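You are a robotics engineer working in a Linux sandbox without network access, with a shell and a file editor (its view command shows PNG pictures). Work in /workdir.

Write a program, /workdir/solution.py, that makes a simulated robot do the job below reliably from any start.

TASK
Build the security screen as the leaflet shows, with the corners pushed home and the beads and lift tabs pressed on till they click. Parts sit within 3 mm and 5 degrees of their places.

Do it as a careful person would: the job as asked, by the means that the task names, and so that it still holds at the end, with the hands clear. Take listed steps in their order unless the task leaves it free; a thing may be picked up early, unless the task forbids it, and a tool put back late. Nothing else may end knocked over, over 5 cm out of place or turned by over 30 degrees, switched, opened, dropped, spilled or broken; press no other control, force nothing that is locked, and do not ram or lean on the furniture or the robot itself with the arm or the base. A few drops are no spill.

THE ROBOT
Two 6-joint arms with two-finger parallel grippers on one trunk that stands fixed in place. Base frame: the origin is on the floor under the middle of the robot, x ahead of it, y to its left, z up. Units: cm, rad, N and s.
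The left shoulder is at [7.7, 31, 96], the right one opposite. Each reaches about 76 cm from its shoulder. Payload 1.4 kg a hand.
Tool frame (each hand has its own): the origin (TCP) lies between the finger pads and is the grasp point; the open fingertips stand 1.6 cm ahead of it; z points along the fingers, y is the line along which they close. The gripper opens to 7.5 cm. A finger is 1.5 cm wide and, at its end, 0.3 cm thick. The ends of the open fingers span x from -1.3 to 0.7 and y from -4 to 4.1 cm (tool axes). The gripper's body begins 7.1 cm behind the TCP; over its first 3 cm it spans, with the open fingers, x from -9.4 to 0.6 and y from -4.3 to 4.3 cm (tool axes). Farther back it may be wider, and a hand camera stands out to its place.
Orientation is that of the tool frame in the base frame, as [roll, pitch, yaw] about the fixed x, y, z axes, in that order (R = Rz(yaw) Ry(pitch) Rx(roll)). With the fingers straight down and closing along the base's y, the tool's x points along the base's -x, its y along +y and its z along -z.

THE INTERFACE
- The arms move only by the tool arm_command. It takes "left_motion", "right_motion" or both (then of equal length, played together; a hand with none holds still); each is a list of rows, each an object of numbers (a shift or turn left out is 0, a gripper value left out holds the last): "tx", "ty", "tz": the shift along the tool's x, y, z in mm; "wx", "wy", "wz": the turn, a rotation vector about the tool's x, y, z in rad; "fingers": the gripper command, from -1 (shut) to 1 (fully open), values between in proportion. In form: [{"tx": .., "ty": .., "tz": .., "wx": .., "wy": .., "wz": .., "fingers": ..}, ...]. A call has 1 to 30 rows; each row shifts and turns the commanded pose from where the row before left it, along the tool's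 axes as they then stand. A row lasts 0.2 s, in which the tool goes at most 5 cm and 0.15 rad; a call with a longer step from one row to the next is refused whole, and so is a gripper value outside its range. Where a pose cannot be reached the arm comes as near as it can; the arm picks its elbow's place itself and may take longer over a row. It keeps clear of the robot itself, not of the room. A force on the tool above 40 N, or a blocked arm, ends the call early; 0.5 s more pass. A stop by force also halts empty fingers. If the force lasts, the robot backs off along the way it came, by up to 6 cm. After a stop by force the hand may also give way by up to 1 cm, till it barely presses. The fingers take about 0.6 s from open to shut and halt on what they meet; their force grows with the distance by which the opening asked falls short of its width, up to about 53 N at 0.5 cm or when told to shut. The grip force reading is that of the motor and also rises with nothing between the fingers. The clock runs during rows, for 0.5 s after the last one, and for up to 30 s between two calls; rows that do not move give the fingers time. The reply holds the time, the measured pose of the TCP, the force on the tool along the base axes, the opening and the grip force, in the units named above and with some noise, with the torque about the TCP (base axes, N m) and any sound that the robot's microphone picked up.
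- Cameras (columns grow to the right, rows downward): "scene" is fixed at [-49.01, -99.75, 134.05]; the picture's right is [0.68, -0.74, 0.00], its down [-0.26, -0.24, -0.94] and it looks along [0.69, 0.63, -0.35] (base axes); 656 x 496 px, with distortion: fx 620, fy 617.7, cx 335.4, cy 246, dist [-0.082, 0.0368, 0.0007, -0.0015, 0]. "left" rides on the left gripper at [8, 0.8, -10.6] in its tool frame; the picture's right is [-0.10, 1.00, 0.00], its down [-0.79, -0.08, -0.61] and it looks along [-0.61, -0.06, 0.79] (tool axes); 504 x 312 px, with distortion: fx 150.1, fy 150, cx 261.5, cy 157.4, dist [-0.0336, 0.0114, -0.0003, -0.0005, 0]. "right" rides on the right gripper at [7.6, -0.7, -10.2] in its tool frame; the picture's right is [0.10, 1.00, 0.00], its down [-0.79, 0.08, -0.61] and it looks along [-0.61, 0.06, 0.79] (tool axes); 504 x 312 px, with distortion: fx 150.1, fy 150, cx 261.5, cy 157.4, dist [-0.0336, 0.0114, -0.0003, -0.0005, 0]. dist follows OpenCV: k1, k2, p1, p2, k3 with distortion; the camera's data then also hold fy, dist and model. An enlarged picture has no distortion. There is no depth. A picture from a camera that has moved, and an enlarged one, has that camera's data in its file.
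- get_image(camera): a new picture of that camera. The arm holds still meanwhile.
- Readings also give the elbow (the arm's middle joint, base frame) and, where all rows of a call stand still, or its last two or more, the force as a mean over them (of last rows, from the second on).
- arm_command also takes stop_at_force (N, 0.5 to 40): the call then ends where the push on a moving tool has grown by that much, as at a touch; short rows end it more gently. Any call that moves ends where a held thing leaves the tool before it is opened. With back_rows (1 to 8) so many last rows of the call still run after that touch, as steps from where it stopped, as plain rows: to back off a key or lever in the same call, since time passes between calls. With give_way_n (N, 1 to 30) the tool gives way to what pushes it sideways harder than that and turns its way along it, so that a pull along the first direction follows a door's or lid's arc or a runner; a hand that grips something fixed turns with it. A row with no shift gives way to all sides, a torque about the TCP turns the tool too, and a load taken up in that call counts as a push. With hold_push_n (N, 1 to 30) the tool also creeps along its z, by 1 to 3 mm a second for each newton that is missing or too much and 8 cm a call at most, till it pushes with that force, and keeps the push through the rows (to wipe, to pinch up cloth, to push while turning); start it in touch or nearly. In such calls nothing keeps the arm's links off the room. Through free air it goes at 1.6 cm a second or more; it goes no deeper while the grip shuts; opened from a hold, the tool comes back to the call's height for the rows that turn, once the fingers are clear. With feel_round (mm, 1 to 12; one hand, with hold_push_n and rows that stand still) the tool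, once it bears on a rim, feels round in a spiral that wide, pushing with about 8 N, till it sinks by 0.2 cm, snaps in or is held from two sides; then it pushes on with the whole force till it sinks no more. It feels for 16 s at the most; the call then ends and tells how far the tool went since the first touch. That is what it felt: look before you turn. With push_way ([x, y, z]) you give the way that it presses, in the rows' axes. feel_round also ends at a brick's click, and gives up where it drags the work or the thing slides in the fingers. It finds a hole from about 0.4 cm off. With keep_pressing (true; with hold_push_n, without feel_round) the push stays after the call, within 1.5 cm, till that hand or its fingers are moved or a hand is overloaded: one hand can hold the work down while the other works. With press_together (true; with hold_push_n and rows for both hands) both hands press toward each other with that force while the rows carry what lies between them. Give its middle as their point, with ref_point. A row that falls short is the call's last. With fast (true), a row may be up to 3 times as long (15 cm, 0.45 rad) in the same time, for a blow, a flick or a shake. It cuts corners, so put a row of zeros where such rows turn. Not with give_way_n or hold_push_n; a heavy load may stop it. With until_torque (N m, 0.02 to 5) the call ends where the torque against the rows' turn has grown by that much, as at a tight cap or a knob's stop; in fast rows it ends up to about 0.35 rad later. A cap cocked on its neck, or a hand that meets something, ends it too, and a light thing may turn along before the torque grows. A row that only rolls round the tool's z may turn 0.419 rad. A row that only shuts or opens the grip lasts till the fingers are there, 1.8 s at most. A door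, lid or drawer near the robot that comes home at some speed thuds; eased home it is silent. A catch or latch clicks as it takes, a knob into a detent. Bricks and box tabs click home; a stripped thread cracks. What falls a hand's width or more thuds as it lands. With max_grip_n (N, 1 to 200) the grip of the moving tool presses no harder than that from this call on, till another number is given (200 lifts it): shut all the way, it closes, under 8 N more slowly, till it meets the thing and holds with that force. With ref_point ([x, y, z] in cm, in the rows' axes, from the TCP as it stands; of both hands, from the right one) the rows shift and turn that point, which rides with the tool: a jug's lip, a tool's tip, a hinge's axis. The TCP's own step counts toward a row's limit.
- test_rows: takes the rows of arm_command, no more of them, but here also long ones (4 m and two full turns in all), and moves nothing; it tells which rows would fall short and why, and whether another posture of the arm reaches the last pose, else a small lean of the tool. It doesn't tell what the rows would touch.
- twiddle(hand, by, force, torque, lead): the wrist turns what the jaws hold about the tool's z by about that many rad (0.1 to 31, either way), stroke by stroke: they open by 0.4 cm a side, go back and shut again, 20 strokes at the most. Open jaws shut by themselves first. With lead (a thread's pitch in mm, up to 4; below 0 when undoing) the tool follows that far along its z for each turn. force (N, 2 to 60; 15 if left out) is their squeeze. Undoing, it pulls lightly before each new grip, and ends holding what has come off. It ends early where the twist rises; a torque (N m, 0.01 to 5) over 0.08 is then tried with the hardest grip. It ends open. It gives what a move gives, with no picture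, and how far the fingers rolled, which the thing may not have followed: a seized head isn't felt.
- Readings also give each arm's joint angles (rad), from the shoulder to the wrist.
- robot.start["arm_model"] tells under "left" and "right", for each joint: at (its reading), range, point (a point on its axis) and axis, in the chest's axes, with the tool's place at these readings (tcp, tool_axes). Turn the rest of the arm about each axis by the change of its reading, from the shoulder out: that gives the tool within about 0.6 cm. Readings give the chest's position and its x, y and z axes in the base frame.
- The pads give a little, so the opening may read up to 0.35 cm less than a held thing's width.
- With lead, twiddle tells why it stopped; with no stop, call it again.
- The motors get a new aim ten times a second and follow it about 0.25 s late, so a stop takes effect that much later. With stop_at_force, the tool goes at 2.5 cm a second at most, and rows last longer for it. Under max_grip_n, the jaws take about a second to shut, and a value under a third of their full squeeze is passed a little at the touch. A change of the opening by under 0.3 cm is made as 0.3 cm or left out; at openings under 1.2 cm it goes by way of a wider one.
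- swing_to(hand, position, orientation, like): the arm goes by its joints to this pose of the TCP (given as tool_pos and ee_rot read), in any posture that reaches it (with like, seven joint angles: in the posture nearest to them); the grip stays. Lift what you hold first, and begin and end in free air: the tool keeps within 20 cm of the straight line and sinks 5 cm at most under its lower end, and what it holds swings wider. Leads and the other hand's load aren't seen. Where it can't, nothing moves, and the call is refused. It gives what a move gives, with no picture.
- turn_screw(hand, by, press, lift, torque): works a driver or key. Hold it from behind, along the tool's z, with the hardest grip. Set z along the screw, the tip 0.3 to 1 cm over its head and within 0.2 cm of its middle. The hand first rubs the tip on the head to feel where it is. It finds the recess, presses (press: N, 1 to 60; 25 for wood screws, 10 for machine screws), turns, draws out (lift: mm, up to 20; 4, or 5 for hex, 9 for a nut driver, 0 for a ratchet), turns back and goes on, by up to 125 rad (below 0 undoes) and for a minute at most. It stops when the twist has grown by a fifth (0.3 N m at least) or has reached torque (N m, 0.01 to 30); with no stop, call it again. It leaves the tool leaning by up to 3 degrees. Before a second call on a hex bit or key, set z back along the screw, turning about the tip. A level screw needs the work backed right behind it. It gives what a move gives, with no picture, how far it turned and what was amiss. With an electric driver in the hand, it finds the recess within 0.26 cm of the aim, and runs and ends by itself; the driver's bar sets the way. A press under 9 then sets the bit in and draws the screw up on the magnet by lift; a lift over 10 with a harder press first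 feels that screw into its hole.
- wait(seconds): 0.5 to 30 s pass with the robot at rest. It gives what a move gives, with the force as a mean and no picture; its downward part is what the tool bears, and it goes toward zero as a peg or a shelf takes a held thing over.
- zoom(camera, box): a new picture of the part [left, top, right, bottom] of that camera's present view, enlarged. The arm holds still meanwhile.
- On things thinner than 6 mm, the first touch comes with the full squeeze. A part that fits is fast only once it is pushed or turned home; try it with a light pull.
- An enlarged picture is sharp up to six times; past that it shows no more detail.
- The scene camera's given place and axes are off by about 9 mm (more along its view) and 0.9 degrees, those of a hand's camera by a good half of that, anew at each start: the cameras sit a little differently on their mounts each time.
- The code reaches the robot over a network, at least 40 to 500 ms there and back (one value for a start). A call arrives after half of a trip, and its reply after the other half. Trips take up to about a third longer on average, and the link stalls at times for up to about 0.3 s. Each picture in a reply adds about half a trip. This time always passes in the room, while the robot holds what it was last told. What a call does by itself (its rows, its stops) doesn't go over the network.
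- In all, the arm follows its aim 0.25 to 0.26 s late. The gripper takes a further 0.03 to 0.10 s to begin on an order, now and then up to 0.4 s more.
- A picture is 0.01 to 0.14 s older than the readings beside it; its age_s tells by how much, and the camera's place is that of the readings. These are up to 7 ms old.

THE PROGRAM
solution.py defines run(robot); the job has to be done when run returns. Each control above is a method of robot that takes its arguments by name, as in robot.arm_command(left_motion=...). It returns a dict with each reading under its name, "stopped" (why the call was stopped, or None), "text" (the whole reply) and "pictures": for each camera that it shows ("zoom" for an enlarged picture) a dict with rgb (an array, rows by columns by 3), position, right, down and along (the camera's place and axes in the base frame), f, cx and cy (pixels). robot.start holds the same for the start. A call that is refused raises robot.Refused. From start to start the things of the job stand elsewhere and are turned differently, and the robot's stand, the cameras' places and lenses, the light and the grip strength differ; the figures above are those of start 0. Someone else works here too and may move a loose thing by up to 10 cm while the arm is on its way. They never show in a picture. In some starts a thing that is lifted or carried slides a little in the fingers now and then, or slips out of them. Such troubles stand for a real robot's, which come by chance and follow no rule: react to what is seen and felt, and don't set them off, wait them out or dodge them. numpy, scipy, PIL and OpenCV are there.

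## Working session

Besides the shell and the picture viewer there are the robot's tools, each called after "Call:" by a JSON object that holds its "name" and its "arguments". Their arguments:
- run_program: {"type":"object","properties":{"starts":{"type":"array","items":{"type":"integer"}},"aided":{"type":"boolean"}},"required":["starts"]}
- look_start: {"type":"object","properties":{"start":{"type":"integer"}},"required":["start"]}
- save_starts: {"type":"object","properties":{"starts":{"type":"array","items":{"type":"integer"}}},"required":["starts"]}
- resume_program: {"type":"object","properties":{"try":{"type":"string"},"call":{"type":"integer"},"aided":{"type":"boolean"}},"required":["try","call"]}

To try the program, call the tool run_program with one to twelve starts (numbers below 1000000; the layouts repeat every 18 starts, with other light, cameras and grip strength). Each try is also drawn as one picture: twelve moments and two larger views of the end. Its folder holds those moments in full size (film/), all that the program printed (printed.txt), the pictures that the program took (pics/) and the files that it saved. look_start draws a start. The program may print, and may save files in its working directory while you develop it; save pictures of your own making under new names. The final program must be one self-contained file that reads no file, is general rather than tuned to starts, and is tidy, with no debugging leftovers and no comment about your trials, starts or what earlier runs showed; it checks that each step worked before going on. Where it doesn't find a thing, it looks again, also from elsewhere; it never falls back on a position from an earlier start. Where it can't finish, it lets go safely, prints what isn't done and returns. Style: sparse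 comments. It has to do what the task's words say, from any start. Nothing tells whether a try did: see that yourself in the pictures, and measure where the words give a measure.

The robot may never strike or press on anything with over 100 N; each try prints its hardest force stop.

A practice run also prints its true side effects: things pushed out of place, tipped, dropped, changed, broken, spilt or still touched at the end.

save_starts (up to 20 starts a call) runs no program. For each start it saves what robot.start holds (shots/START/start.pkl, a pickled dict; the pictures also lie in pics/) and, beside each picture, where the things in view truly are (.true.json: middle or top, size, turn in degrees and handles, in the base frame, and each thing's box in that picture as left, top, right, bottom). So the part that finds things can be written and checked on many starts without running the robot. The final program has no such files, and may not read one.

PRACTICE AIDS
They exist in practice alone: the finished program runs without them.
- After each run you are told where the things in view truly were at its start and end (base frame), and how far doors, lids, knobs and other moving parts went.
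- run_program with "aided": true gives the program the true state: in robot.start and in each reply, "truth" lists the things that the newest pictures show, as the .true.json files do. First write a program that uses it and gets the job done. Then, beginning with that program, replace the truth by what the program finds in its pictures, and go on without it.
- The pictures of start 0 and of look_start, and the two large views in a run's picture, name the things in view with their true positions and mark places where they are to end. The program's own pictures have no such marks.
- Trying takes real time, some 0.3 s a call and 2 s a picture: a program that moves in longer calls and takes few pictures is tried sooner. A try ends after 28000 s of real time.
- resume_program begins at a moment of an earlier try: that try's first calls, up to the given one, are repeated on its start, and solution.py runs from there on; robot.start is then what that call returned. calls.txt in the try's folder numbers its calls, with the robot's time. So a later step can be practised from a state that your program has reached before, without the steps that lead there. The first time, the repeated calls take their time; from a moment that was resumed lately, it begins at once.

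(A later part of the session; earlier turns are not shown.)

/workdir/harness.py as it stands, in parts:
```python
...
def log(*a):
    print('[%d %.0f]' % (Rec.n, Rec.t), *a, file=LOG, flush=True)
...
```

Call:
{"name": "run_program", "arguments": {"starts": [49,50,51,52,53,54], "aided": true}}

```text
start 49: the program ran to its end; ended at 1766 s after 1885 calls; force stops 0; side effects: none; picture: runs/027_start49/film.png
truly, at the start (base frame, cm): studded bottom rail middle [39.1, -3.2, 74.9], turned -142.0 degrees; plain top rail middle [38.3, 32.7, 74.7], turned -86.0 degrees; security mesh panel middle [40.9, -34.9, 82.9], turned 10.0 degrees; short screen rail middle [57.2, 14.4, 74.7], turned -165.0 degrees; short screen rail middle [61.5, 30.8, 74.7], turned 91.0 degrees; screen corner stake middle [27.6, 21.3, 74.7], turned 112.0 degrees; screen corner stake middle [49.2, 29.4, 74.7], turned 67.0 degrees; screen corner stake middle [46.9, 51.9, 74.7], turned -153.0 degrees; screen corner stake middle [37.0, 58.2, 74.7], turned 111.0 degrees; short clamping bead middle [60.0, -1.1, 74.6], turned 97.0 degrees; short clamping bead middle [25.8, -6.8, 74.6], turned -94.0 degrees; long clamping bead middle [52.4, -19.7, 74.6], turned 16.0 degrees; long clamping bead middle [54.7, -27.5, 74.6], turned 8.0 degrees; lift tab middle [38.1, -15.5, 74.8], turned 130.0 degrees; lift tab middle [54.1, 0.3, 74.8], turned -162.0 degrees; slotted mesh stand middle [40.9, -35.1, 75.6], turned -80.0 degrees
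truly, at the end (base frame, cm): studded bottom rail middle [30.2, 35.2, 74.9], turned -89.0 degrees; plain top rail middle [47.9, 35.8, 74.7], turned 92.0 degrees; security mesh panel middle [39.1, 35.4, 74.4], turned 92.0 degrees; short screen rail middle [39.4, 23.1, 74.7], turned 2.0 degrees; short screen rail middle [38.7, 48.0, 74.7], turned -178.0 degrees; screen corner stake middle [47.2, 24.4, 74.7], turned 92.0 degrees; screen corner stake middle [31.6, 24.0, 74.7], turned 2.0 degrees; screen corner stake middle [30.9, 46.6, 74.7], turned -88.0 degrees; screen corner stake middle [46.5, 47.1, 74.7], turned -178.0 degrees; short clamping bead middle [38.8, 47.0, 75.1], turned -178.0 degrees; short clamping bead middle [39.4, 24.1, 75.1], turned 2.0 degrees; long clamping bead middle [31.2, 35.3, 75.1], turned -89.0 degrees; long clamping bead middle [46.9, 35.7, 75.1], turned -88.0 degrees; lift tab middle [29.7, 29.2, 76.4], turned 92.0 degrees; lift tab middle [29.4, 41.2, 76.4], turned -89.0 degrees; slotted mesh stand middle [40.9, -35.0, 75.6], turned -81.0 degrees
Taking stock, since the corner is not where it was.
Taking stock, since the short rail could not be gripped where it lay.
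Taking stock, since the fingers missed the tab.
The screen is built.

start 50: the program ran to its end; ended at 2101 s after 1990 calls; force stops 0; side effects: none; picture: runs/027_start50/film.png
truly, at the start (base frame, cm): studded bottom rail middle [44.4, 0.7, 74.9], turned -88.0 degrees; plain top rail middle [62.5, 22.0, 74.7], turned 0.0 degrees; security mesh panel middle [55.2, -37.9, 82.9], turned 8.0 degrees; short screen rail middle [48.0, 35.6, 74.7], turned 2.0 degrees; short screen rail middle [73.0, 36.3, 74.7], turned 42.0 degrees; screen corner stake middle [61.4, 7.5, 74.7], turned 138.0 degrees; screen corner stake middle [43.2, 20.0, 74.7], turned 135.0 degrees; screen corner stake middle [43.1, 42.2, 74.7], turned 93.0 degrees; screen corner stake middle [35.3, 33.1, 74.7], turned -25.0 degrees; short clamping bead middle [40.0, -17.3, 74.6], turned 162.0 degrees; short clamping bead middle [61.1, -15.8, 74.6], turned 19.0 degrees; long clamping bead middle [52.7, -31.3, 74.6], turned -4.0 degrees; long clamping bead middle [63.5, -6.9, 74.6], turned -179.0 degrees; lift tab middle [53.6, 7.3, 74.8], turned -82.0 degrees; lift tab middle [32.8, -32.1, 74.8], turned -131.0 degrees; slotted mesh stand middle [55.2, -38.1, 75.6], turned -82.0 degrees
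truly, at the end (base frame, cm): studded bottom rail middle [32.1, 32.1, 74.9], turned -91.0 degrees; plain top rail middle [49.9, 31.7, 74.7], turned 89.0 degrees; security mesh panel middle [40.9, 31.8, 74.4], turned 89.0 degrees; short screen rail middle [41.3, 44.3, 74.7], turned 179.0 degrees; short screen rail middle [40.7, 19.5, 74.7], turned -1.0 degrees; screen corner stake middle [48.6, 20.4, 74.7], turned 88.0 degrees; screen corner stake middle [32.9, 20.7, 74.7], turned 0.0 degrees; screen corner stake middle [33.4, 43.4, 74.7], turned -91.0 degrees; screen corner stake middle [49.1, 43.0, 74.7], turned 179.0 degrees; short clamping bead middle [40.7, 20.5, 75.1], turned 179.0 degrees; short clamping bead middle [41.2, 43.3, 75.1], turned 178.0 degrees; long clamping bead middle [33.1, 32.1, 75.1], turned 89.0 degrees; long clamping bead middle [48.9, 31.7, 75.1], turned 89.0 degrees; lift tab middle [31.6, 38.1, 76.4], turned -91.0 degrees; lift tab middle [31.3, 26.1, 76.4], turned 89.0 degrees
Taking stock, since the right tab does not click.
The screen is built.

start 51: the program ran to its end; ended at 1568 s after 1662 calls; force stops 1, the hardest at 41 N; side effects: none; picture: runs/027_start51/film.png
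truly, at the start (base frame, cm): studded bottom rail middle [57.3, 15.5, 74.9], turned -168.0 degrees; plain top rail middle [60.5, -12.2, 74.7], turned 117.0 degrees; security mesh panel middle [56.1, -45.5, 82.9], turned 9.0 degrees; short screen rail middle [34.6, 16.9, 74.7], turned -12.0 degrees; short screen rail middle [66.3, 28.6, 74.7], turned -37.0 degrees; screen corner stake middle [41.4, 37.3, 74.7], turned -59.0 degrees; screen corner stake middle [29.4, 0.6, 74.7], turned 174.0 degrees; screen corner stake middle [29.6, 25.5, 74.7], turned -121.0 degrees; screen corner stake middle [55.4, 47.0, 74.7], turned -32.0 degrees; short clamping bead middle [44.9, -2.6, 74.6], turned -100.0 degrees; short clamping bead middle [48.5, -27.5, 74.6], turned -8.0 degrees; long clamping bead middle [50.3, -31.9, 74.6], turned 1.0 degrees; long clamping bead middle [48.6, -37.3, 74.6], turned -8.0 degrees; lift tab middle [31.9, -18.5, 74.8], turned -110.0 degrees; lift tab middle [36.6, -46.9, 74.8], turned -72.0 degrees
truly, at the end (base frame, cm): studded bottom rail middle [29.5, 25.7, 74.9], turned -88.0 degrees; plain top rail middle [47.4, 26.3, 74.7], turned 92.0 degrees; security mesh panel middle [38.4, 26.0, 74.4], turned 91.0 degrees; short screen rail middle [38.8, 13.5, 74.7], turned 2.0 degrees; short screen rail middle [38.2, 38.4, 74.7], turned -178.0 degrees; screen corner stake middle [30.3, 37.0, 74.7], turned -89.0 degrees; screen corner stake middle [31.0, 14.4, 74.7], turned 2.0 degrees; screen corner stake middle [46.6, 14.9, 74.7], turned 91.0 degrees; screen corner stake middle [46.0, 37.5, 74.7], turned -178.0 degrees; short clamping bead middle [38.2, 37.4, 75.1], turned 1.0 degrees; short clamping bead middle [38.8, 14.5, 75.1], turned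 2.0 degrees; long clamping bead middle [30.5, 25.7, 75.1], turned -88.0 degrees; long clamping bead middle [46.4, 26.2, 75.1], turned -89.0 degrees; lift tab middle [30.3, -5.3, 75.4], turned -115.0 degrees; lift tab middle [36.6, -46.9, 74.8], turned -72.0 degrees
Taking stock, since the left arm was stopped.
Taking stock, since the fingers met something at the tab.
Taking stock, since the fingers met something at the tab.
Taking stock, since the fingers met something at the tab.
Taking stock, since the fingers met something at the tab.
Taking stock, since the fingers met something at the tab.
Taking stock, since the fingers met something at the tab.
Taking stock, since the fingers met something at the tab.
Not done: left tab, right tab

start 52: the program ran to its end; ended at 1810 s after 1717 calls; force stops 0; side effects: none; picture: runs/027_start52/film.png
truly, at the start (base frame, cm): studded bottom rail middle [62.8, -4.2, 74.9], turned -82.0 degrees; plain top rail middle [50.9, 21.2, 74.7], turned -4.0 degrees; security mesh panel middle [54.0, -39.0, 82.9], turned -11.0 degrees; short screen rail middle [64.1, 31.1, 74.7], turned -2.0 degrees; short screen rail middle [70.1, 41.9, 74.7], turned -47.0 degrees; screen corner stake middle [50.7, 3.3, 74.7], turned 9.0 degrees; screen corner stake middle [33.3, 26.0, 74.7], turned -96.0 degrees; screen corner stake middle [54.5, 40.0, 74.7], turned -175.0 degrees; screen corner stake middle [45.5, 33.4, 74.7], turned 84.0 degrees; short clamping bead middle [40.5, -10.5, 74.6], turned -129.0 degrees; short clamping bead middle [59.9, -47.1, 74.6], turned 1.0 degrees; long clamping bead middle [54.5, -27.5, 74.6], turned -1.0 degrees; long clamping bead middle [52.8, -31.9, 74.6], turned -2.0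 degrees; lift tab middle [47.9, -22.7, 74.8], turned 38.0 degrees; lift tab middle [32.9, -29.6, 74.8], turned 86.0 degrees; slotted mesh stand middle [54.0, -39.2, 75.6], turned -101.0 degrees
truly, at the end (base frame, cm): studded bottom rail middle [32.3, 30.7, 74.9], turned -88.0 degrees; plain top rail middle [50.1, 31.2, 74.7], turned 92.0 degrees; security mesh panel middle [41.1, 30.9, 74.4], turned 92.0 degrees; short screen rail middle [40.8, 43.4, 74.7], turned -178.0 degrees; short screen rail middle [41.6, 18.5, 74.7], turned 2.0 degrees; screen corner stake middle [49.4, 19.9, 74.7], turned 92.0 degrees; screen corner stake middle [48.6, 42.5, 74.7], turned -178.0 degrees; screen corner stake middle [33.8, 19.4, 74.7], turned 1.0 degrees; screen corner stake middle [33.0, 42.0, 74.7], turned -87.0 degrees; short clamping bead middle [40.8, 42.4, 75.1], turned -178.0 degrees; short clamping bead middle [41.6, 19.5, 75.1], turned 2.0 degrees; long clamping bead middle [33.3, 30.7, 75.1], turned -88.0 degrees; long clamping bead middle [49.1, 31.2, 75.1], turned 92.0 degrees; lift tab middle [31.5, 36.6, 76.4], turned -88.0 degrees; lift tab middle [31.9, 24.6, 76.4], turned 92.0 degrees
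Taking stock, since the studded rail could not be gripped where it lay.
Taking stock, since the short rail could not be gripped where it lay.
The screen is built.

start 53: the program ran to its end; ended at 2104 s after 2405 calls; force stops 0; side effects: none; picture: runs/027_start53/film.png
truly, at the start (base frame, cm): studded bottom rail middle [27.3, -7.1, 74.9], turned 92.0 degrees; plain top rail middle [35.2, 45.2, 74.7], turned 123.0 degrees; security mesh panel middle [44.1, -47.4, 82.9], turned -6.0 degrees; short screen rail middle [64.0, 35.9, 74.7], turned -10.0 degrees; short screen rail middle [50.4, 12.0, 74.7], turned 107.0 degrees; screen corner stake middle [23.0, 15.4, 74.7], turned 122.0 degrees; screen corner stake middle [29.3, 26.3, 74.7], turned 19.0 degrees; screen corner stake middle [41.3, 10.8, 74.7], turned 128.0 degrees; screen corner stake middle [50.5, 26.0, 74.7], turned -153.0 degrees; short clamping bead middle [48.6, -12.5, 74.6], turned -70.0 degrees; short clamping bead middle [37.3, -27.3, 74.6], turned -31.0 degrees; long clamping bead middle [42.9, -39.4, 74.6], turned 8.0 degrees; long clamping bead middle [24.4, -34.9, 74.6], turned 86.0 degrees; lift tab middle [35.5, -2.4, 74.8], turned 10.0 degrees; lift tab middle [35.0, -19.0, 74.8], turned 77.0 degrees; leaflet middle [68.2, -6.4, 87.3], turned -86.0 degrees
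truly, at the end (base frame, cm): studded bottom rail middle [30.3, 25.4, 74.9], turned -89.0 degrees; plain top rail middle [48.2, 25.6, 74.7], turned 90.0 degrees; security mesh panel middle [39.1, 25.5, 74.4], turned 90.0 degrees; short screen rail middle [39.3, 13.1, 74.7], turned 0.0 degrees; short screen rail middle [39.1, 37.9, 74.7], turned -180.0 degrees; screen corner stake middle [47.2, 14.2, 74.7], turned 91.0 degrees; screen corner stake middle [47.0, 36.8, 74.7], turned -180.0 degrees; screen corner stake middle [31.5, 14.1, 74.7], turned 1.0 degrees; screen corner stake middle [31.3, 36.7, 74.7], turned -90.0 degrees; short clamping bead middle [42.0, 36.9, 75.6], turned 0.0 degrees; short clamping bead middle [37.3, -27.3, 74.6], turned -31.0 degrees; long clamping bead middle [42.9, -39.4, 74.6], turned 8.0 degrees; long clamping bead middle [24.4, -34.9, 74.6], turned 86.0 degrees; lift tab middle [35.5, -2.4, 74.8], turned 10.0 degrees; lift tab middle [35.0, -19.0, 74.8], turned 77.0 degrees; leaflet middle [68.2, -6.4, 87.3], turned -86.0 degrees
Taking stock, since no free way for the right arm.
Taking stock, since the left bead does not click.
Taking stock, since the left bead does not click.
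Taking stock, since the fingers met something at the short bead.
Taking stock, since the left bead does not click.
enough

start 54: the program ran to its end; ended at 2238 s after 1908 calls; force stops 0; side effects: none; picture: runs/027_start54/film.png
truly, at the start (base frame, cm): studded bottom rail middle [43.1, -3.0, 74.9], turned -90.0 degrees; plain top rail middle [53.7, 8.9, 74.7], turned 91.0 degrees; security mesh panel middle [59.6, -38.8, 82.9], turned -17.0 degrees; short screen rail middle [69.7, 14.1, 74.7], turned -81.0 degrees; short screen rail middle [55.4, 44.1, 74.7], turned -68.0 degrees; screen corner stake middle [44.3, 14.5, 74.7], turned 142.0 degrees; screen corner stake middle [31.9, 27.1, 74.7], turned 50.0 degrees; screen corner stake middle [43.5, 41.0, 74.7], turned 157.0 degrees; screen corner stake middle [42.1, 24.3, 74.7], turned -104.0 degrees; short clamping bead middle [62.4, -2.4, 74.6], turned 60.0 degrees; short clamping bead middle [46.5, -20.5, 74.6], turned -13.0 degrees; long clamping bead middle [38.7, -36.0, 74.6], turned -86.0 degrees; long clamping bead middle [56.6, -50.5, 74.6], turned 21.0 degrees; lift tab middle [50.0, -14.1, 74.8], turned 25.0 degrees; lift tab middle [56.1, -29.1, 74.8], turned 51.0 degrees; slotted mesh stand middle [59.6, -39.0, 75.6], turned -107.0 degrees
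truly, at the end (base frame, cm): studded bottom rail middle [32.1, 26.5, 74.9], turned -89.0 degrees; plain top rail middle [49.9, 27.0, 74.7], turned 91.0 degrees; security mesh panel middle [41.0, 26.7, 74.4], turned 91.0 degrees; short screen rail middle [41.3, 14.4, 74.7], turned 1.0 degrees; short screen rail middle [40.7, 39.1, 74.7], turned -178.0 degrees; screen corner stake middle [33.5, 15.2, 74.7], turned 2.0 degrees; screen corner stake middle [48.6, 38.3, 74.7], turned -178.0 degrees; screen corner stake middle [32.9, 37.8, 74.7], turned -89.0 degrees; screen corner stake middle [49.1, 15.7, 74.7], turned 91.0 degrees; short clamping bead middle [40.8, 38.1, 75.1], turned 1.0 degrees; short clamping bead middle [41.3, 15.4, 75.1], turned 1.0 degrees; long clamping bead middle [33.1, 26.5, 75.1], turned 92.0 degrees; long clamping bead middle [48.9, 27.0, 75.1], turned 91.0 degrees; lift tab middle [31.3, 32.5, 76.4], turned -89.0 degrees; lift tab middle [31.6, 20.5, 76.4], turned 93.0 degrees
Taking stock, since the short rail could not be gripped where it lay.
Taking stock, since the short rail could not be gripped where it lay.
The screen is built.
```

```bash
cd /workdir && cp -r src old/src_027; ls runs/027_start49/film | tail -4; cat > tools/steps <<'E'
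#!/bin/bash
# steps RUN : call number at which each step really began, and failures
grep -E "STEP|FAILED|END" /workdir/runs/$1/log.txt | awk '{k=$1; if (NR>1 && (k!=p || prev~/FAILED/)) print prev; prev=$0; p=k} END{print prev}' | sed -E 's/^\[([0-9]+) [0-9]+\] === STEP ([0-9]+).*/\2@\1/; s/^\[([0-9]+) [0-9]+\] FAILED (.*)/<F@\1 \2>/' | tr '\n' ' '; echo
E
chmod +x tools/steps; for s in 49 50 51 52 53 54; do echo -n "$s: "; tools/steps 027_start$s | cut -c1-520; done
```

```text
08_976s.png
09_1201s.png
10_1482s.png
11_1766s.png
49: 0@92 <F@96 0 the corner is not where it was> 0@100 1@128 2@226 3@314 <F@322 3 the short rail could not be gripped where it lay> 3@333 4@415 5@506 6@535 7@634 8@694 9@787 10@794 11@894 9@934 13@1076 14@1260 15@1320 16@1493 17@1591 18@1692 <F@1732 18 the fingers missed the tab> 9@1740 9@1822 18@1829 9@1875 [1885 1766] END cpu 109 
50: 0@93 1@140 2@207 3@269 4@358 5@478 6@503 7@563 8@626 9@706 10@713 11@795 9@829 13@905 14@991 15@1149 16@1239 17@1331 18@1397 <F@1680 18 the right tab does not click> 9@1700 9@1844 18@1850 9@1980 [1990 2101] END cpu 111 
51: 0@91 1@175 2@237 3@296 4@396 5@462 6@486 7@554 8@615 9@692 10@700 11@782 9@878 13@956 14@1014 15@1197 16@1285 17@1377 <F@1415 17 the left arm was stopped> 9@1424 9@1479 17@1485 <F@1493 17 the fingers met something at the tab> 9@1501 9@1508 17@1516 <F@1522 17 the fingers met something at the tab> 9@1531 9@1537 17@1543 <F@1549 17 the fingers met something at the tab> 9@1557 9@1565 17@1571 <F@1577 17 the fingers met something at the tab> 9@1585 9@1591 17@1598 <F@1604 17 the fingers met something at the tab> 9@1612 9@1
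52: 0@94 <F@129 0 the studded rail could not be gripped where it lay> 0@134 1@162 2@221 3@277 4@403 <F@436 4 the short rail could not be gripped where it lay> 4@446 5@509 6@534 7@597 8@658 9@737 10@800 11@885 9@969 13@1104 14@1174 15@1261 16@1351 17@1436 18@1499 9@1603 [1717 1810] END cpu 111 
53: 0@92 1@141 2@231 3@293 4@371 5@440 6@467 7@529 8@594 9@667 10@674 <F@701 10 no free way for the right arm> 10@702 11@784 9@1100 13@1215 <F@1491 13 the left bead does not click> 9@1498 9@1504 13@1510 <F@1739 13 the left bead does not click> 9@1747 9@1841 13@1848 <F@1902 13 the fingers met something at the short bead> 9@1910 9@1989 13@1995 <F@2228 13 the left bead does not click> 9@2235 9@2335 
54: 0@92 1@144 2@202 3@264 4@329 <F@365 4 the short rail could not be gripped where it lay> 4@376 <F@385 4 the short rail could not be gripped where it lay> 4@395 5@467 6@518 7@576 8@641 9@725 10@791 11@882 9@991 13@1059 14@1141 15@1200 16@1379 17@1574 18@1650 9@1771 [1908 2237] END cpu 116 
```

View /workdir/runs/027_start49/film.png

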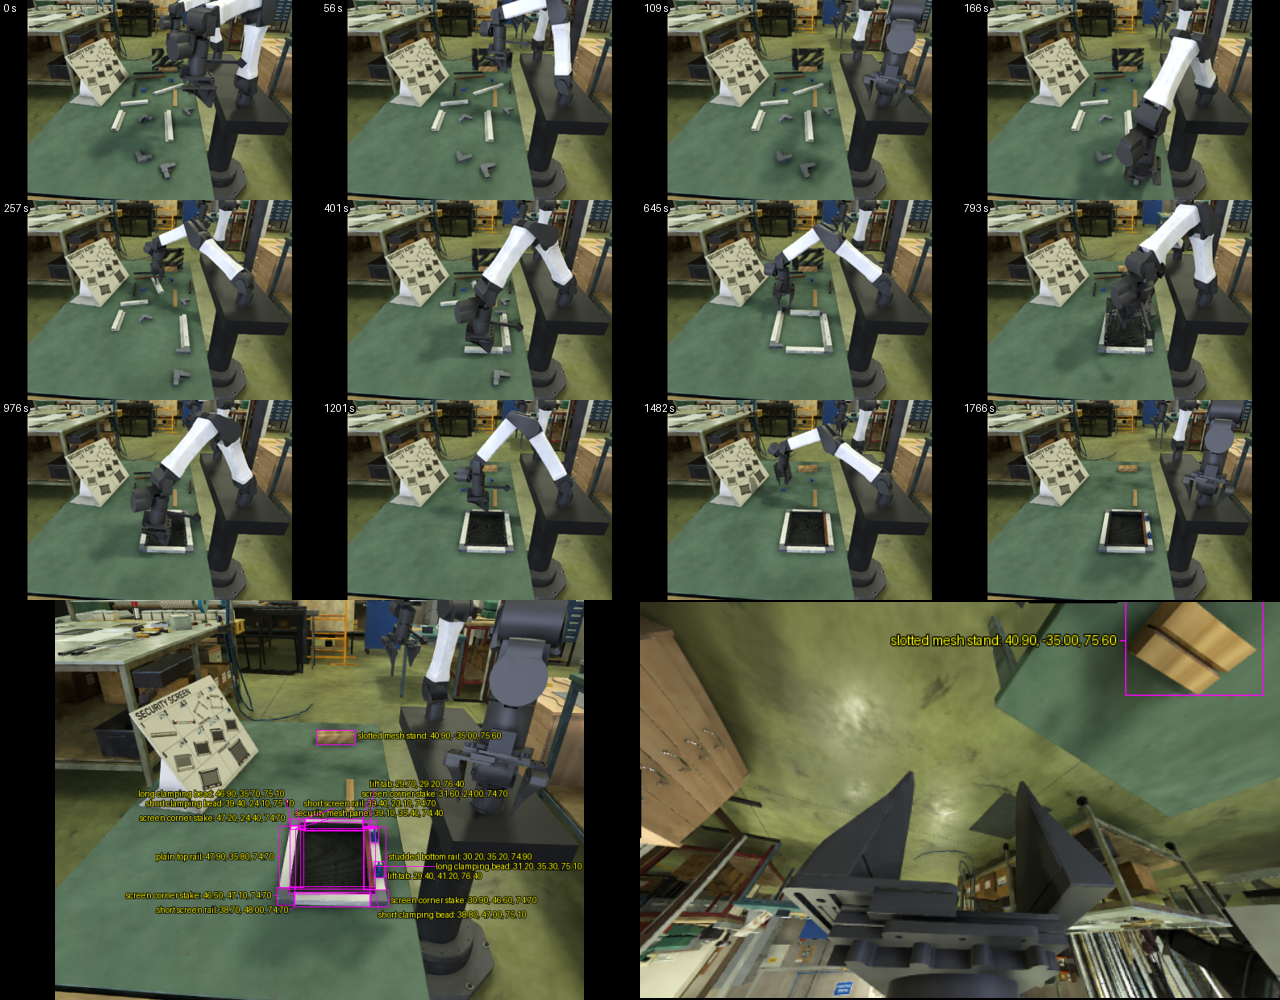

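```bash
cd /workdir && tools/lg 027_start53 1215 1400 'STEP|FAILED|view gaps|pick|hover|touch|press|reply|settle|fit l' 130 | awk '!/press (3|8|12|16|24)/' | cut -c1-125 | head -90
```

```text
[1215 1126] fit left [0.03 0.02 0.08 -0.45 -0.19 -0.03] top rail [0.11 0.03 0. 0. 0. -0.04] corner [0.09 0.08 0. 0. -0. 0.37]
[1215 1126] view gaps [-0.06 -0.03 0.01 -0.01 -0.01 -0.02 -0.03 -0.05] skew -0.03 [np.float64(0.01), np.float64(-0.0)]
[1215 1126] === STEP 13 fit_bead ('left bead',) cpu 77
[1215 1126] pick left <short bead [48.4 -12.5]> grip(w1.1 c0.6 at [-1. 0. 2.3] tilt 28)
[1222 1141] fit left [0.02 0.13 -0.25 0.37 -0.36 0.02] short bead [0.17 0. 0. 0. 0. 0.12]
[1223 1142] settle [0.01 -0.16 0.17 -0.22 -0.33 -0.23] push [0.04 -0.64 -0.89]
[1224 1143] settle [-0.07 -0.04 0.05 -0.1 -0.01 0.1 ] push [-0.13 -0.3 -0.88]
[1227 1145] fit left [0. -0.01 0.02 -0.02 0.09 0.01]
[1232 1152] fit left [0.03 -0.08 0.21 -0.58 0.06 -0.06] corner [-0.14 -0.01 0. -0. 0. -0.17] corner [-0.12 0.04 0. 0. 0. -0.1
[1232 1152] hover left bead [0,-1.60,2.10] 0.30
[1233 1154] settle [0.1 -0.01 0.07 0.32 -0.33 0.02] push [1.63 0.22 -3.16]
[1236 1154] fit left [-0. 0.05 -0.02 -0.1 -0.13 0.06]
[1236 1154] hover left bead [0,0.05,1.90] 0.15
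[1239 1158] settle [-0. -0. -0.01 -0.24 0.24 -0.1 ] push [-0.47 0.48 1.62]
[1242 1158] fit left [-0.02 0.01 -0.03 0.08 0.04 0.06]
[1242 1158] hover left bead [0,0.05,1.45] 0.06
[1247 1163] settle [-0.07 0.02 -0.07 -0.08 0.24 0.16] push [-0.17 -0.28 1.1 ]
[1250 1163] fit left [0.01 -0.02 0.04 0.05 -0.02 0. ]
[1252 1165] settle [-0.04 -0. 0. -0.07 -0.15 -0.03] push [0.61 -0.2 -1.29]
[1257 1170] settle [0.36 0.07 0.1 0.2 -0.51 -0.17] push [-0.82 -0.16 -1.64]
[1259 1173] touch left [39.22 37.63 75.75]
[1262 1175] fit left [-0.01 0.08 -0.01 -0.01 0.07 -0.02]
[1266 1180] settle [0.06 -0.05 0.25 -0.03 0.04 -0. ] push [0.18 0.62 -6.13]
[1271 1184] press 20.0 off [0.06 0.01 0.45 0.09 -0.36 -0.12] push [-0.26 0.39 -19.62] w 0.37
[1273 1185] press 28.0 off [-0.14 -0.04 0.38 0.13 -0.29 -0.06] push [-0.41 0.26 -25.73] w 0.37
[1274 1187] press 0.5 off [-0.02 0.05 0.53 0.18 -0.63 -0.05] push [-0.14 -0. -1.14] w 0.37
[1275 1188] touch left [45.22 37.66 75.75]
[1279 1192] fit left [0. 0.02 -0.01 -0.01 0.06 0.02]
[1282 1195] settle [-0.01 -0.02 0.53 0.03 0.08 -0.08] push [0.31 0.26 -6.01]
[1287 1200] press 20.0 off [0.03 -0.08 0.76 0.03 -0.23 0.03] push [0.28 0.08 -20.34] w 0.37
[1289 1201] press 28.0 off [-0.06 0.04 0.75 0.05 0.08 0.2 ] push [0.24 0. -27.34] w 0.37
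[1290 1203] press 0.5 off [-0.05 0.07 0.84 0.1 -0.21 0.09] push [-0.15 -0.04 -0.78] w 0.37
[1291 1204] touch left [33.22 37.6 75.75]
[1294 1207] fit left [-0.02 -0.08 0.01 -0. 0.03 -0.14]
[1298 1211] settle [0.13 -0.01 0.03 0.02 -0.13 0.02] push [-0.1 0.26 -1.12]
[1303 1215] press 20.0 off [0.09 0.02 0.13 -0.03 -0.58 0.13] push [-0.68 0.22 -17.46] w 0.37
[1305 1217] press 28.0 off [0.06 0.04 0.13 -0.12 -0.27 0.02] push [-0.67 0.25 -24.23] w 0.37
[1306 1219] press 0.5 off [0.05 0.03 0.22 -0.03 -0.41 0.02] push [-0.08 0.06 -0.79] w 0.37
[1307 1220] pick left <short bead [39.2 37.6]> grip(w1.1 c0.1 at [0.5 -0. 2.6] tilt 7)
[1311 1222] fit left [0.01 0.1 0. -0.02 -0.06 0.12] short bead [-0.07 -0.06 0. 0. 0. -0.37]
[1313 1224] settle [0.07 0.03 -0.04 0.05 -0.09 0.12] push [0.05 -0.03 -0.66]
[1315 1226] settle [0.01 -0.01 0.03 0.09 0.05 -0.16] push [0.12 -0.06 -1.16]
[1318 1228] fit left [0. -0.05 -0.01 0.06 0.03 0.02]
[1323 1232] fit left [0.01 -0.02 0.01 -0.16 -0.07 -0. ] short bead [-0.1 -0.04 0.01 -0.16 -0.03 -0.13]
[1323 1232] hover left bead [0,-1.60,2.10] 0.30
[1324 1234] settle [0.05 -0.04 -0.09 0.01 -0.04 0.01] push [0.18 -0.02 -1.18]
[1327 1234] fit left [-0.01 0.02 -0.01 -0.07 -0.03 -0.02]
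[1327 1234] hover left bead [0,0.05,1.90] 0.15
[1332 1239] settle [-0.21 -0.06 -0.09 0.15 0.2 -0.22] push [0.01 0.08 0.59]
[1335 1239] fit left [-0. 0.01 -0.04 -0.01 0.02 0.02]
[1335 1239] hover left bead [0,0.05,1.45] 0.06
[1340 1244] settle [0.19 -0.08 0.14 -0.1 -0.2 -0.07] push [0.29 0.17 -1.69]
[1343 1244] fit left [-0.01 0.01 -0. 0.05 0.05 -0.03]
[1351 1252] settle [-0.1 -0.06 -0.04 -0.18 0.16 -0.05] push [-0.14 0.22 1.23]
[1356 1256] settle [0.01 -0.01 -0.07 0.23 -0.2 -0.05] push [-0.15 -0.01 0.9 ]
[1358 1258] touch left [39.3 37.6 75.75]
[1361 1261] fit left [0.06 -0.03 0.03 -0.02 -0.08 0. ]
[1365 1265] settle [-0.04 -0. 0.25 0.05 0.16 -0.12] push [0.39 0.3 -5.13]
[1370 1269] press 20.0 off [-0.06 0.13 0.4 -0.01 -0. 0.11] push [0.4 -0.02 -19.24] w 0.23
[1372 1271] press 28.0 off [-0.01 -0.04 0.46 0.09 -0.05 -0. ] push [0.41 -0.02 -26.21] w 0.23
[1373 1273] press 0.5 off [-0.07 0.01 0.49 0.12 -0.12 0.06] push [-0.05 -0.09 -0.38] w 0.23
[1374 1274] touch left [45.3 37.62 75.75]
[1378 1277] fit left [0. -0.07 0.03 0.02 0.07 0.01]
[1381 1281] settle [0.03 0. 0.52 0.05 -0.24 -0.02] push [-0.04 0.22 -6.47]
[1386 1285] press 20.0 off [0.06 0. 0.74 0.31 0.1 -0.02] push [0.14 -0.44 -20.57] w 0.23
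[1388 1287] press 28.0 off [-0.1 0.08 0.65 0.21 0.41 -0.03] push [0.17 -0.56 -27.31] w 0.23
[1389 1289] press 0.5 off [-0.22 0. 0.88 0.19 0.38 -0.14] push [0.03 0.1 -1.39] w 0.23
[1390 1290] touch left [33.3 37.58 75.75]
[1393 1292] fit left [-0.03 -0.05 -0.01 0.05 0.01 -0.2 ]
[1397 1296] settle [-0.04 -0.01 -0.02 -0.12 0.2 0.02] push [-0.05 0.03 -2.19]
```

```bash
cd /workdir && wc -l src/*.py && cat src/m_trim.py
```

```text
    81 src/a_math.py
    72 src/b_kin.py
   133 src/c_shapes.py
   182 src/d_edges.py
   216 src/e_hand.py
   251 src/f_world.py
   196 src/g_plan.py
    60 src/h_grips.py
   262 src/i_handle.py
   209 src/j_find.py
   274 src/k_build.py
   267 src/l_mesh.py
   139 src/m_trim.py
   120 src/n_job.py
  2462 total


# ---------------------------------------------------------------- beads and tabs

TAB_TRIES = 0.15 * np.array([(0, 0), (0, 0), (1, 0), (-1, 0), (0, 1), (0, -1), (2, 0), (-2, 0)])


def tab_grips():
    """By the fin, with the fingertips just above the foot."""
    return grips_at(Body("tab", pose(TOP * UP)), (0, 0, 0), Y_AXIS, 0.34, 1.12, tilts=TILTS[2:6])


def bead_grips(bead, height):
    """Those from which the camera sees both ends."""
    places = np.outer((-1, 1), bead.shape.points[:, 0].max() - np.array([8.0, 6.5])).ravel()
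    return [grip for place in places for grip in grips_at(bead, (place, 0, 0), Y_AXIS, 1.1, height, 0.3 * abs(place))
            if grip.rel[0, 0] * place > 0]


class Fitter(MeshLayer):
    def take_for(self, seat, part, grips):
        """Brings a part to above the white tube beside its seat, where it shows best."""
        hand, goals = self.world.left, [raised(self.seat_of(seat), 0.6) @ flat(0, 0, turn) for turn in (0, PI)]
        goal = self.take(part, goals, grips, [hand], list(self.parts.values()))[1]
        hand.clicked = False
        self.unsettle(0.1, 0.008)
        self.bring(hand, shifted(goal, -1.6 * ("bead" in seat) * self.seat_of(seat)[:3, 1]), 2.4)

    def over_seat(self, seat, offset):
        """The tool's pose that has the held part that far from its seat."""
        part, goal = self.world.left.held, self.seat_of(seat) @ pose(offset)
        return goal @ flat(0, 0, PI * (goal[:3, 0] @ part.T[:3, 0] < 0)) @ inv(part.rel)

    def hover(self, seat, offset, within):
        hand, part = self.world.left, self.world.left.held
        T = self.over_seat(seat, offset)
        hand.glide(T, 0.5)
        hand.settle(T, within, 4)
        self.world.doubt([part], 0.03, 0.003, lying=False)
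        self.unsettle(0.03, 0.002)
        ends = apply(part.T, np.outer((-1, 1), X_AXIS) * part.shape.points[:, 0].max())
        self.world.look(hand, *[around(end, 2.5) for end in ends] if "bead" in seat else [around(part.middle, 3)])

    def fit_bead(self, seat):
        world, hand = self.world, self.world.left
        if self.done(seat):
            return
        for _ in range(3):
            if seat not in self.parts:
                bead = self.spare(seat, self.seat_of(seat)[None, :3, 3])
                self.take_for(seat, bead, bead_grips(bead, 0.62 if bead.T[2, 3] < TOP + 0.3 else HEIGHT + 0.08))
                for offset, within in (((0, -1.6, 2.1), 0.3), ((0, 0.05, 1.9), 0.15), ((0, 0.05, 1.45), 0.06)):
                    self.hover(seat, offset, within)
                hand.settle(self.over_seat(seat, (0, 0.05, 1.35)), 0.05, 8)
                hand.glide(self.over_seat(seat, (0, 0.05, 0.5)), 0.3)
                hand.settle(self.over_seat(seat, (0, 0.05, 0.5)), 0.06, 4)
                hand.set_width(hand.width + 0.6)
                hand.held, self.parts[seat] = None, bead
                world.place(bead, raised(self.seat_of(seat), 0.1))
                hand.line(raised(hand.T), 1.2)
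            bead = self.parts[seat]
            for place in (0, -6, 6):
                if self.press_home(self.touch(hand, apply(bead.T, (place, 0, 1.2)))):
                    self.fasten(seat)
                hand.line(raised(hand.T, 3))
                if bead.fast:
                    return
            del self.parts[seat]
        raise Failed("the %s does not click" % seat)

    def press_home(self, T):
        """Presses down at T, harder and harder, until a click is heard."""
        hand = self.world.left
        trim = between(hand.reading_for(hand.T), hand.command) * [1, 1, 0, 1, 1, 1]
        with suppress(Failed):
            for force in (3, 8, 12, 16, 20, 24, 28):
                if not hand.clicked:
                    hand.press(nudged(T, trim), -force * UP)
                    trim += 0.3 * between(hand.T, T) * [1, 1, 0, 1, 1, 1]
        hand.press(hand.T, -0.5 * UP)
        clicked, hand.clicked = hand.clicked, False
        return clicked

    def stand_up(self, tab):
        """Turns a tab that lies on its side far enough for it to fall on its foot."""
        axis = unit(np.cross(tab.T[:3, 2], UP))
        base = nudged(tab.T, np.r_[0, 0, 0, 62 * DEG * axis])
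        base[2, 3] += TOP + 0.03 - apply(base, tab.shape.points)[:, 2].min()
        grips = [g for z in (0.6, 0.8) for height in (0.2, 0.4) for g in grips_at(tab, (0, 0, z), X_AXIS, 2.8, height, height)]
        poses, cost = self.free_places(tab, base)
        onward = self.effort(self.world.left, tab_grips(), [resting(tab, T) for T in poses]).min(1).clip(max=8)
        choices = []
        for hand in self.world.hands:
            now = self.usable(hand, self.fitting(tab, grips), tab.T, [tab])
            if now:
                total = cost + onward + (self.effort(hand, now, poses) + self.effort(hand, now, tab.T)).min(1)
                choices += [(total[i], i, hand, now) for i in np.argsort(total)[:40] if total[i] < np.inf]
        for _, i, hand, now in sorted(choices, key=lambda choice: choice[0]):
            grip = self.best_way(tab, hand, now, [poses[i]])[1]
            if grip:
                self.pick(hand, tab, grip)
                self.bring(hand, poses[i])
                self.lower(hand, poses[i])
                hand.set_width(hand.width + 1.4)
                self.world.let_go(hand)
                hand.line(raised(hand.T), 1.2)
                self.world.forget(tab)
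                return self.find_missing()
        turning = [g for g in grips if -0.45 < (base @ g.rel)[2, 0] * -1 < 0.68]
        self.relay(tab, [(hand, turning) for hand in self.world.hands])

    def fit_tab(self, seat):
        hand, place = self.world.left, self.seat_of(seat)[None, :3, 3]
        if self.done(seat):
            return
        self.parts.pop(seat, None)
        for _ in range(5):
            tab = self.spare(seat, place)
            if tab.T[2, 2] > 0.9:
                break
            self.stand_up(tab)
        else:
            raise Failed("a tab does not stand up")
        self.take_for(seat, tab, tab_grips())
        for x, y in TAB_TRIES:
            for height, within in ((1.8, 0.15), (0.9, 0.06)):
                self.hover(seat, (x, y, height), within)
            hand.settle(self.over_seat(seat, (x, y, 0.65)), 0.04, 8)
            T = self.over_seat(seat, (x, y, 0.1))
            hand.glide(T, 0.2)
            if self.press_home(T):
                hand.set_width(hand.width + 1.2)
                hand.held, self.parts[seat] = None, tab
                self.fasten(seat)
                return hand.line(raised(hand.T))
            hand.line(raised(hand.T, 2.5), 0.8)
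            self.unsettle(0.2, 0.01)
            self.check_load(hand)
        raise Failed("the %s does not click" % seat)
```

```bash
cd /workdir && cat src/e_hand.py
```

```text
# ---------------------------------------------------------------- one arm

TOP = 74.0
OPEN = 7.5
ROW_KEYS = ("tx", "ty", "tz", "wx", "wy", "wz")

# What separates an arm's readings from its true pose, and how large each part may be.
OFFSET, SAG, STRETCH, BASE, TOOL, MOUNT, SLACK = (slice(a, b) for a, b in (
    (0, 6), (6, 10), (10, 16), (16, 19), (19, 22), (22, 28), (28, 34)))
ARM_SPREAD = np.r_[0.007, 0.005, 0.007, 0.05, 0.03, 0.04, 0.0003, 0.0006, 0.0025, 0.005, [0.004] * 4, 0.01, 0.002,
                   [0.15] * 3, 0.25, 0.12, 0.35, 0.4, 0.4, 1.2, [0.006] * 3, [0.07] * 3, [0.0035] * 3]
MID_POSTURE = np.array([0, 0.8, 1.3, 1.0, 0, 0])
STIFFNESS = np.array([8000, 8000, 8000, 1000, 1000, 1000])  # N cm per rad
FRICTION = np.array([0.15, 0.42, 0.33, 0.42, 0.27, 0.24]) * DEG  # how far a moving joint trails its command
FLEX = 0.07  # the links' unread bending, as a share of the joints' give


class Failed(Exception):
    pass


class Hand:
    def __init__(self, robot, side):
        self.robot, self.side = robot, side
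        self.chain = Chain(robot.start["arm_model"][side], np.array(robot.start["chest position"]))
        self.out = np.sign(self.chain.base[1])
        self.error = np.zeros(len(ARM_SPREAD))
        self.error[SAG] = 0, 0, 0.0085, 0.015
        self.mount = np.eye(4)
        self.covers = [Body("cover", np.eye(4), FINGER_COVERS[s], self) for s in (-1, 1)]
        self.palm = Body("palm", np.eye(4), PALM, self)
        self.boom = Body("boom", np.eye(4), CAMERA_BOOM, self)
        self.held = self.slot = None
        self.bend, self.lead = np.zeros(6), np.zeros(6)
        self.clicked, self.swaying, self.out_of_step = False, False, True
        self.take_reading(robot.start)
        self.mount = inv(self.read) @ Picture(robot.start["pictures"][side]).given
        self.update()
        self.command, self.looked_from = self.read, self.q

    def take_reading(self, reply):
        turn = Rotation.from_euler("xyz", reply[self.side + "_ee_rot"]).as_matrix()
        self.read = pose(reply[self.side + "_tool_pos"], turn)
        self.q = self.chain.from_reading(reply[self.side + "_joint angles"])
        self.width = reply[self.side + "_width"]
        for sign, cover in zip((-1, 1), self.covers):
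            cover.rel = pose((0, sign * self.width / 2, 0))
        self.update()

    def joint_errors(self, q):
        points, axes, T = self.chain.frames(q)
        centres = np.vstack([(points[1:4] + points[2:5]) / 2, points[4] + 6 * T[:3, 2]])
        weights = np.array([0.144, 0.096, 0.046, 0.108])
        load = np.array([np.cross(UP, weights[min(j - 1, 3):] @ (centres[min(j - 1, 3):] - points[j])) @ axes[j]
                         for j in range(1, 5)])
        return self.error[OFFSET] + np.r_[0, self.error[SAG] * load, 0] + self.error[STRETCH] * (q - MID_POSTURE)

    def update(self):
        """Works out the true poses of tool and camera from the readings."""
        self.true_q = self.q + self.joint_errors(self.q) - self.bend
        T = nudged(self.chain.forward(self.true_q), between(self.chain.forward(self.q), self.read))
        self.T = nudged(shifted(T, self.error[BASE]) @ pose(self.error[TOOL]), self.error[SLACK])
        self.camera = self.T @ self.mount @ nudged(np.eye(4), self.error[MOUNT])

    def sensitivity(self):
        """How tool and camera shift, and turn about the base frame's origin, with each of the arm's errors."""
        kept, T, camera = self.error, self.T, self.camera
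        columns = []
        for step in np.eye(len(kept)) * 1e-6:
            self.error = kept + step
            self.update()
            columns.append(np.r_[between(ORIGIN, self.T @ inv(T)), between(ORIGIN, self.camera @ inv(camera))] / 1e-6)
        self.error = kept
        self.update()
        return np.split(np.array(columns).T, 2)

    def reading_for(self, T):
        T = shifted(nudged(T, -self.error[SLACK]) @ pose(-self.error[TOOL]), -self.error[BASE])
        q = self.chain.inverse(T)[0]
        return self.chain.forward(q - self.joint_errors(q - self.error[OFFSET]))

    def joints(self, T):
        """True joint angles for true poses, and the angle left to the nearest limit."""
        T = np.array(T)
        T[..., :3, 3] -= self.error[BASE]
        q, room = self.chain.inverse(T)
        motor = q - self.error[OFFSET]
        return q, np.minimum(room + 0.03, np.minimum(motor - self.chain.low, self.chain.high - motor).min(-1))

    def rows(self, commands, width=None):
        rows = []
        for command in commands:
            step, self.command = inv(self.command) @ command, command
            rows.append(dict(zip(ROW_KEYS, map(float, np.r_[10 * step[:3, 3], rotvec(step)]))))
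            if width is not None:
                rows[-1]["fingers"] = float(np.clip(2 * width / OPEN - 1, -1, 1))
        return rows

    def send(self, commands, width=None, **options):
        angles, room = self.chain.inverse(np.array([self.command, *commands]))
        if room[1:].min() < 0.01:
            angles = angles.clip(self.chain.low + 0.01, self.chain.high - 0.01)
            commands = self.paced([self.chain.forward(q) for q in angles[1:]], 4.8)
        for step in np.diff(angles, axis=0):
            self.lead = np.clip(self.lead + step, -FRICTION, FRICTION)
        self.swaying = norm(angles[-1] - angles[-2]) > 0.03
        for start in range(0, len(commands), 30):
            before, rows = self.command, self.rows(commands[start:start + 30], width)
            try:
                reply = self.robot.arm_command(**{self.side + "_motion": rows}, **options)
            except self.robot.Refused:
                self.command = before
                raise Failed("a move of the %s arm was refused" % self.side)
            self.take_reading(reply)
            self.clicked |= "snap" in reply["text"] or "click" in reply["text"]
            if reply["stopped"] or self.side + " hand out of reach" in reply["text"]:
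                self.command, self.bend, self.out_of_step = self.read, np.zeros(6), True
                self.update()
                raise Failed("the %s arm was stopped" % self.side)

    def calm(self):
        for _ in range(6):
            if self.swaying:
                before = self.read
                self.take_reading(self.robot.wait(seconds=0.5))
                self.swaying = norm(between(before, self.read) * [1, 1, 1, 15, 15, 15]) > 0.08

    def catch_up(self):
        """The commanded pose is never read out; it shows in where the tool hangs in free air."""
        self.calm()
        shown = self.chain.forward(self.chain.inverse(self.read)[0] + self.lead)
        self.command = nudged(self.command, between(self.command, shown) * (1 if self.out_of_step else 0.4))
        self.out_of_step = False

    def paced(self, targets, pace, turn=0.145):
        commands = [self.command]
        for target in targets:
            last, step = commands[-1], between(commands[-1], target)
            count = int(max(norm(step[:3]) / pace, norm(step[3:]) / turn)) + 1
            commands += [nudged(last, step * k / count) for k in range(1, count + 1)]
        return commands[1:]

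    def ramp(self, command, pace=1.5):
        self.send(self.paced([command], pace, 0.1))

    def follow(self, path, pace, width=None):
        self.send(self.paced([self.reading_for(T) for T in path], pace), width)

    def line(self, T, pace=1.5):
        self.bend = np.zeros(6)
        now, goal = self.chain.inverse(np.array([self.read, self.reading_for(T)]))[0]
        self.ramp(self.chain.forward(goal + np.clip(goal - now, -FRICTION, FRICTION)), pace)

    def glide(self, T, pace=0.8):
        """Goes on in the same direction, with the lead that the command already has."""
        self.ramp(nudged(self.command, between(self.T, T)), pace)

    def settle(self, T, within=0.05, tries=5, at=(0, 0, 0)):
        """Leads the command past T until the joints' friction has let that point of the tool get there."""
        point = pose(at)
        for _ in range(tries):
            miss = between(self.T @ point, T @ point)
            if norm(miss[:3]) < within and norm(miss[3:]) < max(within / 8, 0.006) or norm(self.push) > 5:
                break
            aim = nudged(self.command @ point, 0.85 * miss) @ inv(point)
            now, goal = self.chain.inverse(np.array([self.command, aim]))[0]
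            slack = FRICTION * np.sign(goal - now) - self.lead
            self.ramp(self.chain.forward(goal + slack * np.minimum(2 * abs(goal - now) / FRICTION, 0.55)))
        return norm(between(self.T @ point, T @ point)[:3])

    def bear_down(self, force, depth):
        """Lowers the tool until it rests on something with about that force, by that depth at most."""
        heights, free = [np.inf, self.T[2, 3]], np.clip(self.push[2], -1.5, -0.8)
        for _ in range(int(depth / 0.15) + 14):
            if self.push[2] < free - force and heights[-2] - heights[-1] < 0.07 or heights[-1] < heights[1] - depth:
                break
            self.ramp(shifted(self.command, -0.15 * UP))
            heights.append(self.T[2, 3])

    def compliance(self, q):
        """How far each joint gives to a force at the fingertips."""
        points, axes, T = self.chain.frames(q)
        return np.cross(axes, apply(T, (0, 0, 1.1)) - points) / STIFFNESS[:, None]

    @property
    def push(self):
        """The force with which the fingertips press, told by how far the joints trail their command."""
        lag, give = self.chain.inverse(self.command)[0] - self.q, self.compliance(self.true_q)
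        return np.linalg.solve(give.T @ give + 2e-6 * np.eye(3), give.T @ lag)

    def strength(self, T, way):
        """The force that can be asked along that way at T before a joint's command meets its limit."""
        q = self.chain.inverse(self.reading_for(T))[0]
        give = self.compliance(q) @ way
        return np.min(np.where(give > 0, self.chain.high - 0.04 - q, q - self.chain.low - 0.04) / (abs(give) + 1e-9))

    def press(self, T, force):
        """Winds the joints up so that the tool, resting at T, presses with that force and stays upright."""
        q = self.chain.inverse(self.reading_for(T))[0]
        force = unit(force) * np.clip(self.strength(T, unit(force)), 0, norm(force))
        give = self.compliance(self.true_q) @ force
        start = self.chain.inverse(self.command)[0]
        count = int(norm((q + give - start) * [40, 40, 30, 20, 20, 10]) / 1.0) + 1
        self.bend = FLEX * give
        self.send([self.chain.forward(angles) for angles in np.linspace(start, q + give, count + 1)[1:]])

    def set_width(self, width, force=200):
        self.send([self.command], width, max_grip_n=force)
        for _ in range(4):
            before = self.width
            if abs(before - width) < 0.15:
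                break
            self.send([self.command])
            if abs(before - self.width) < 0.05:
                break
```

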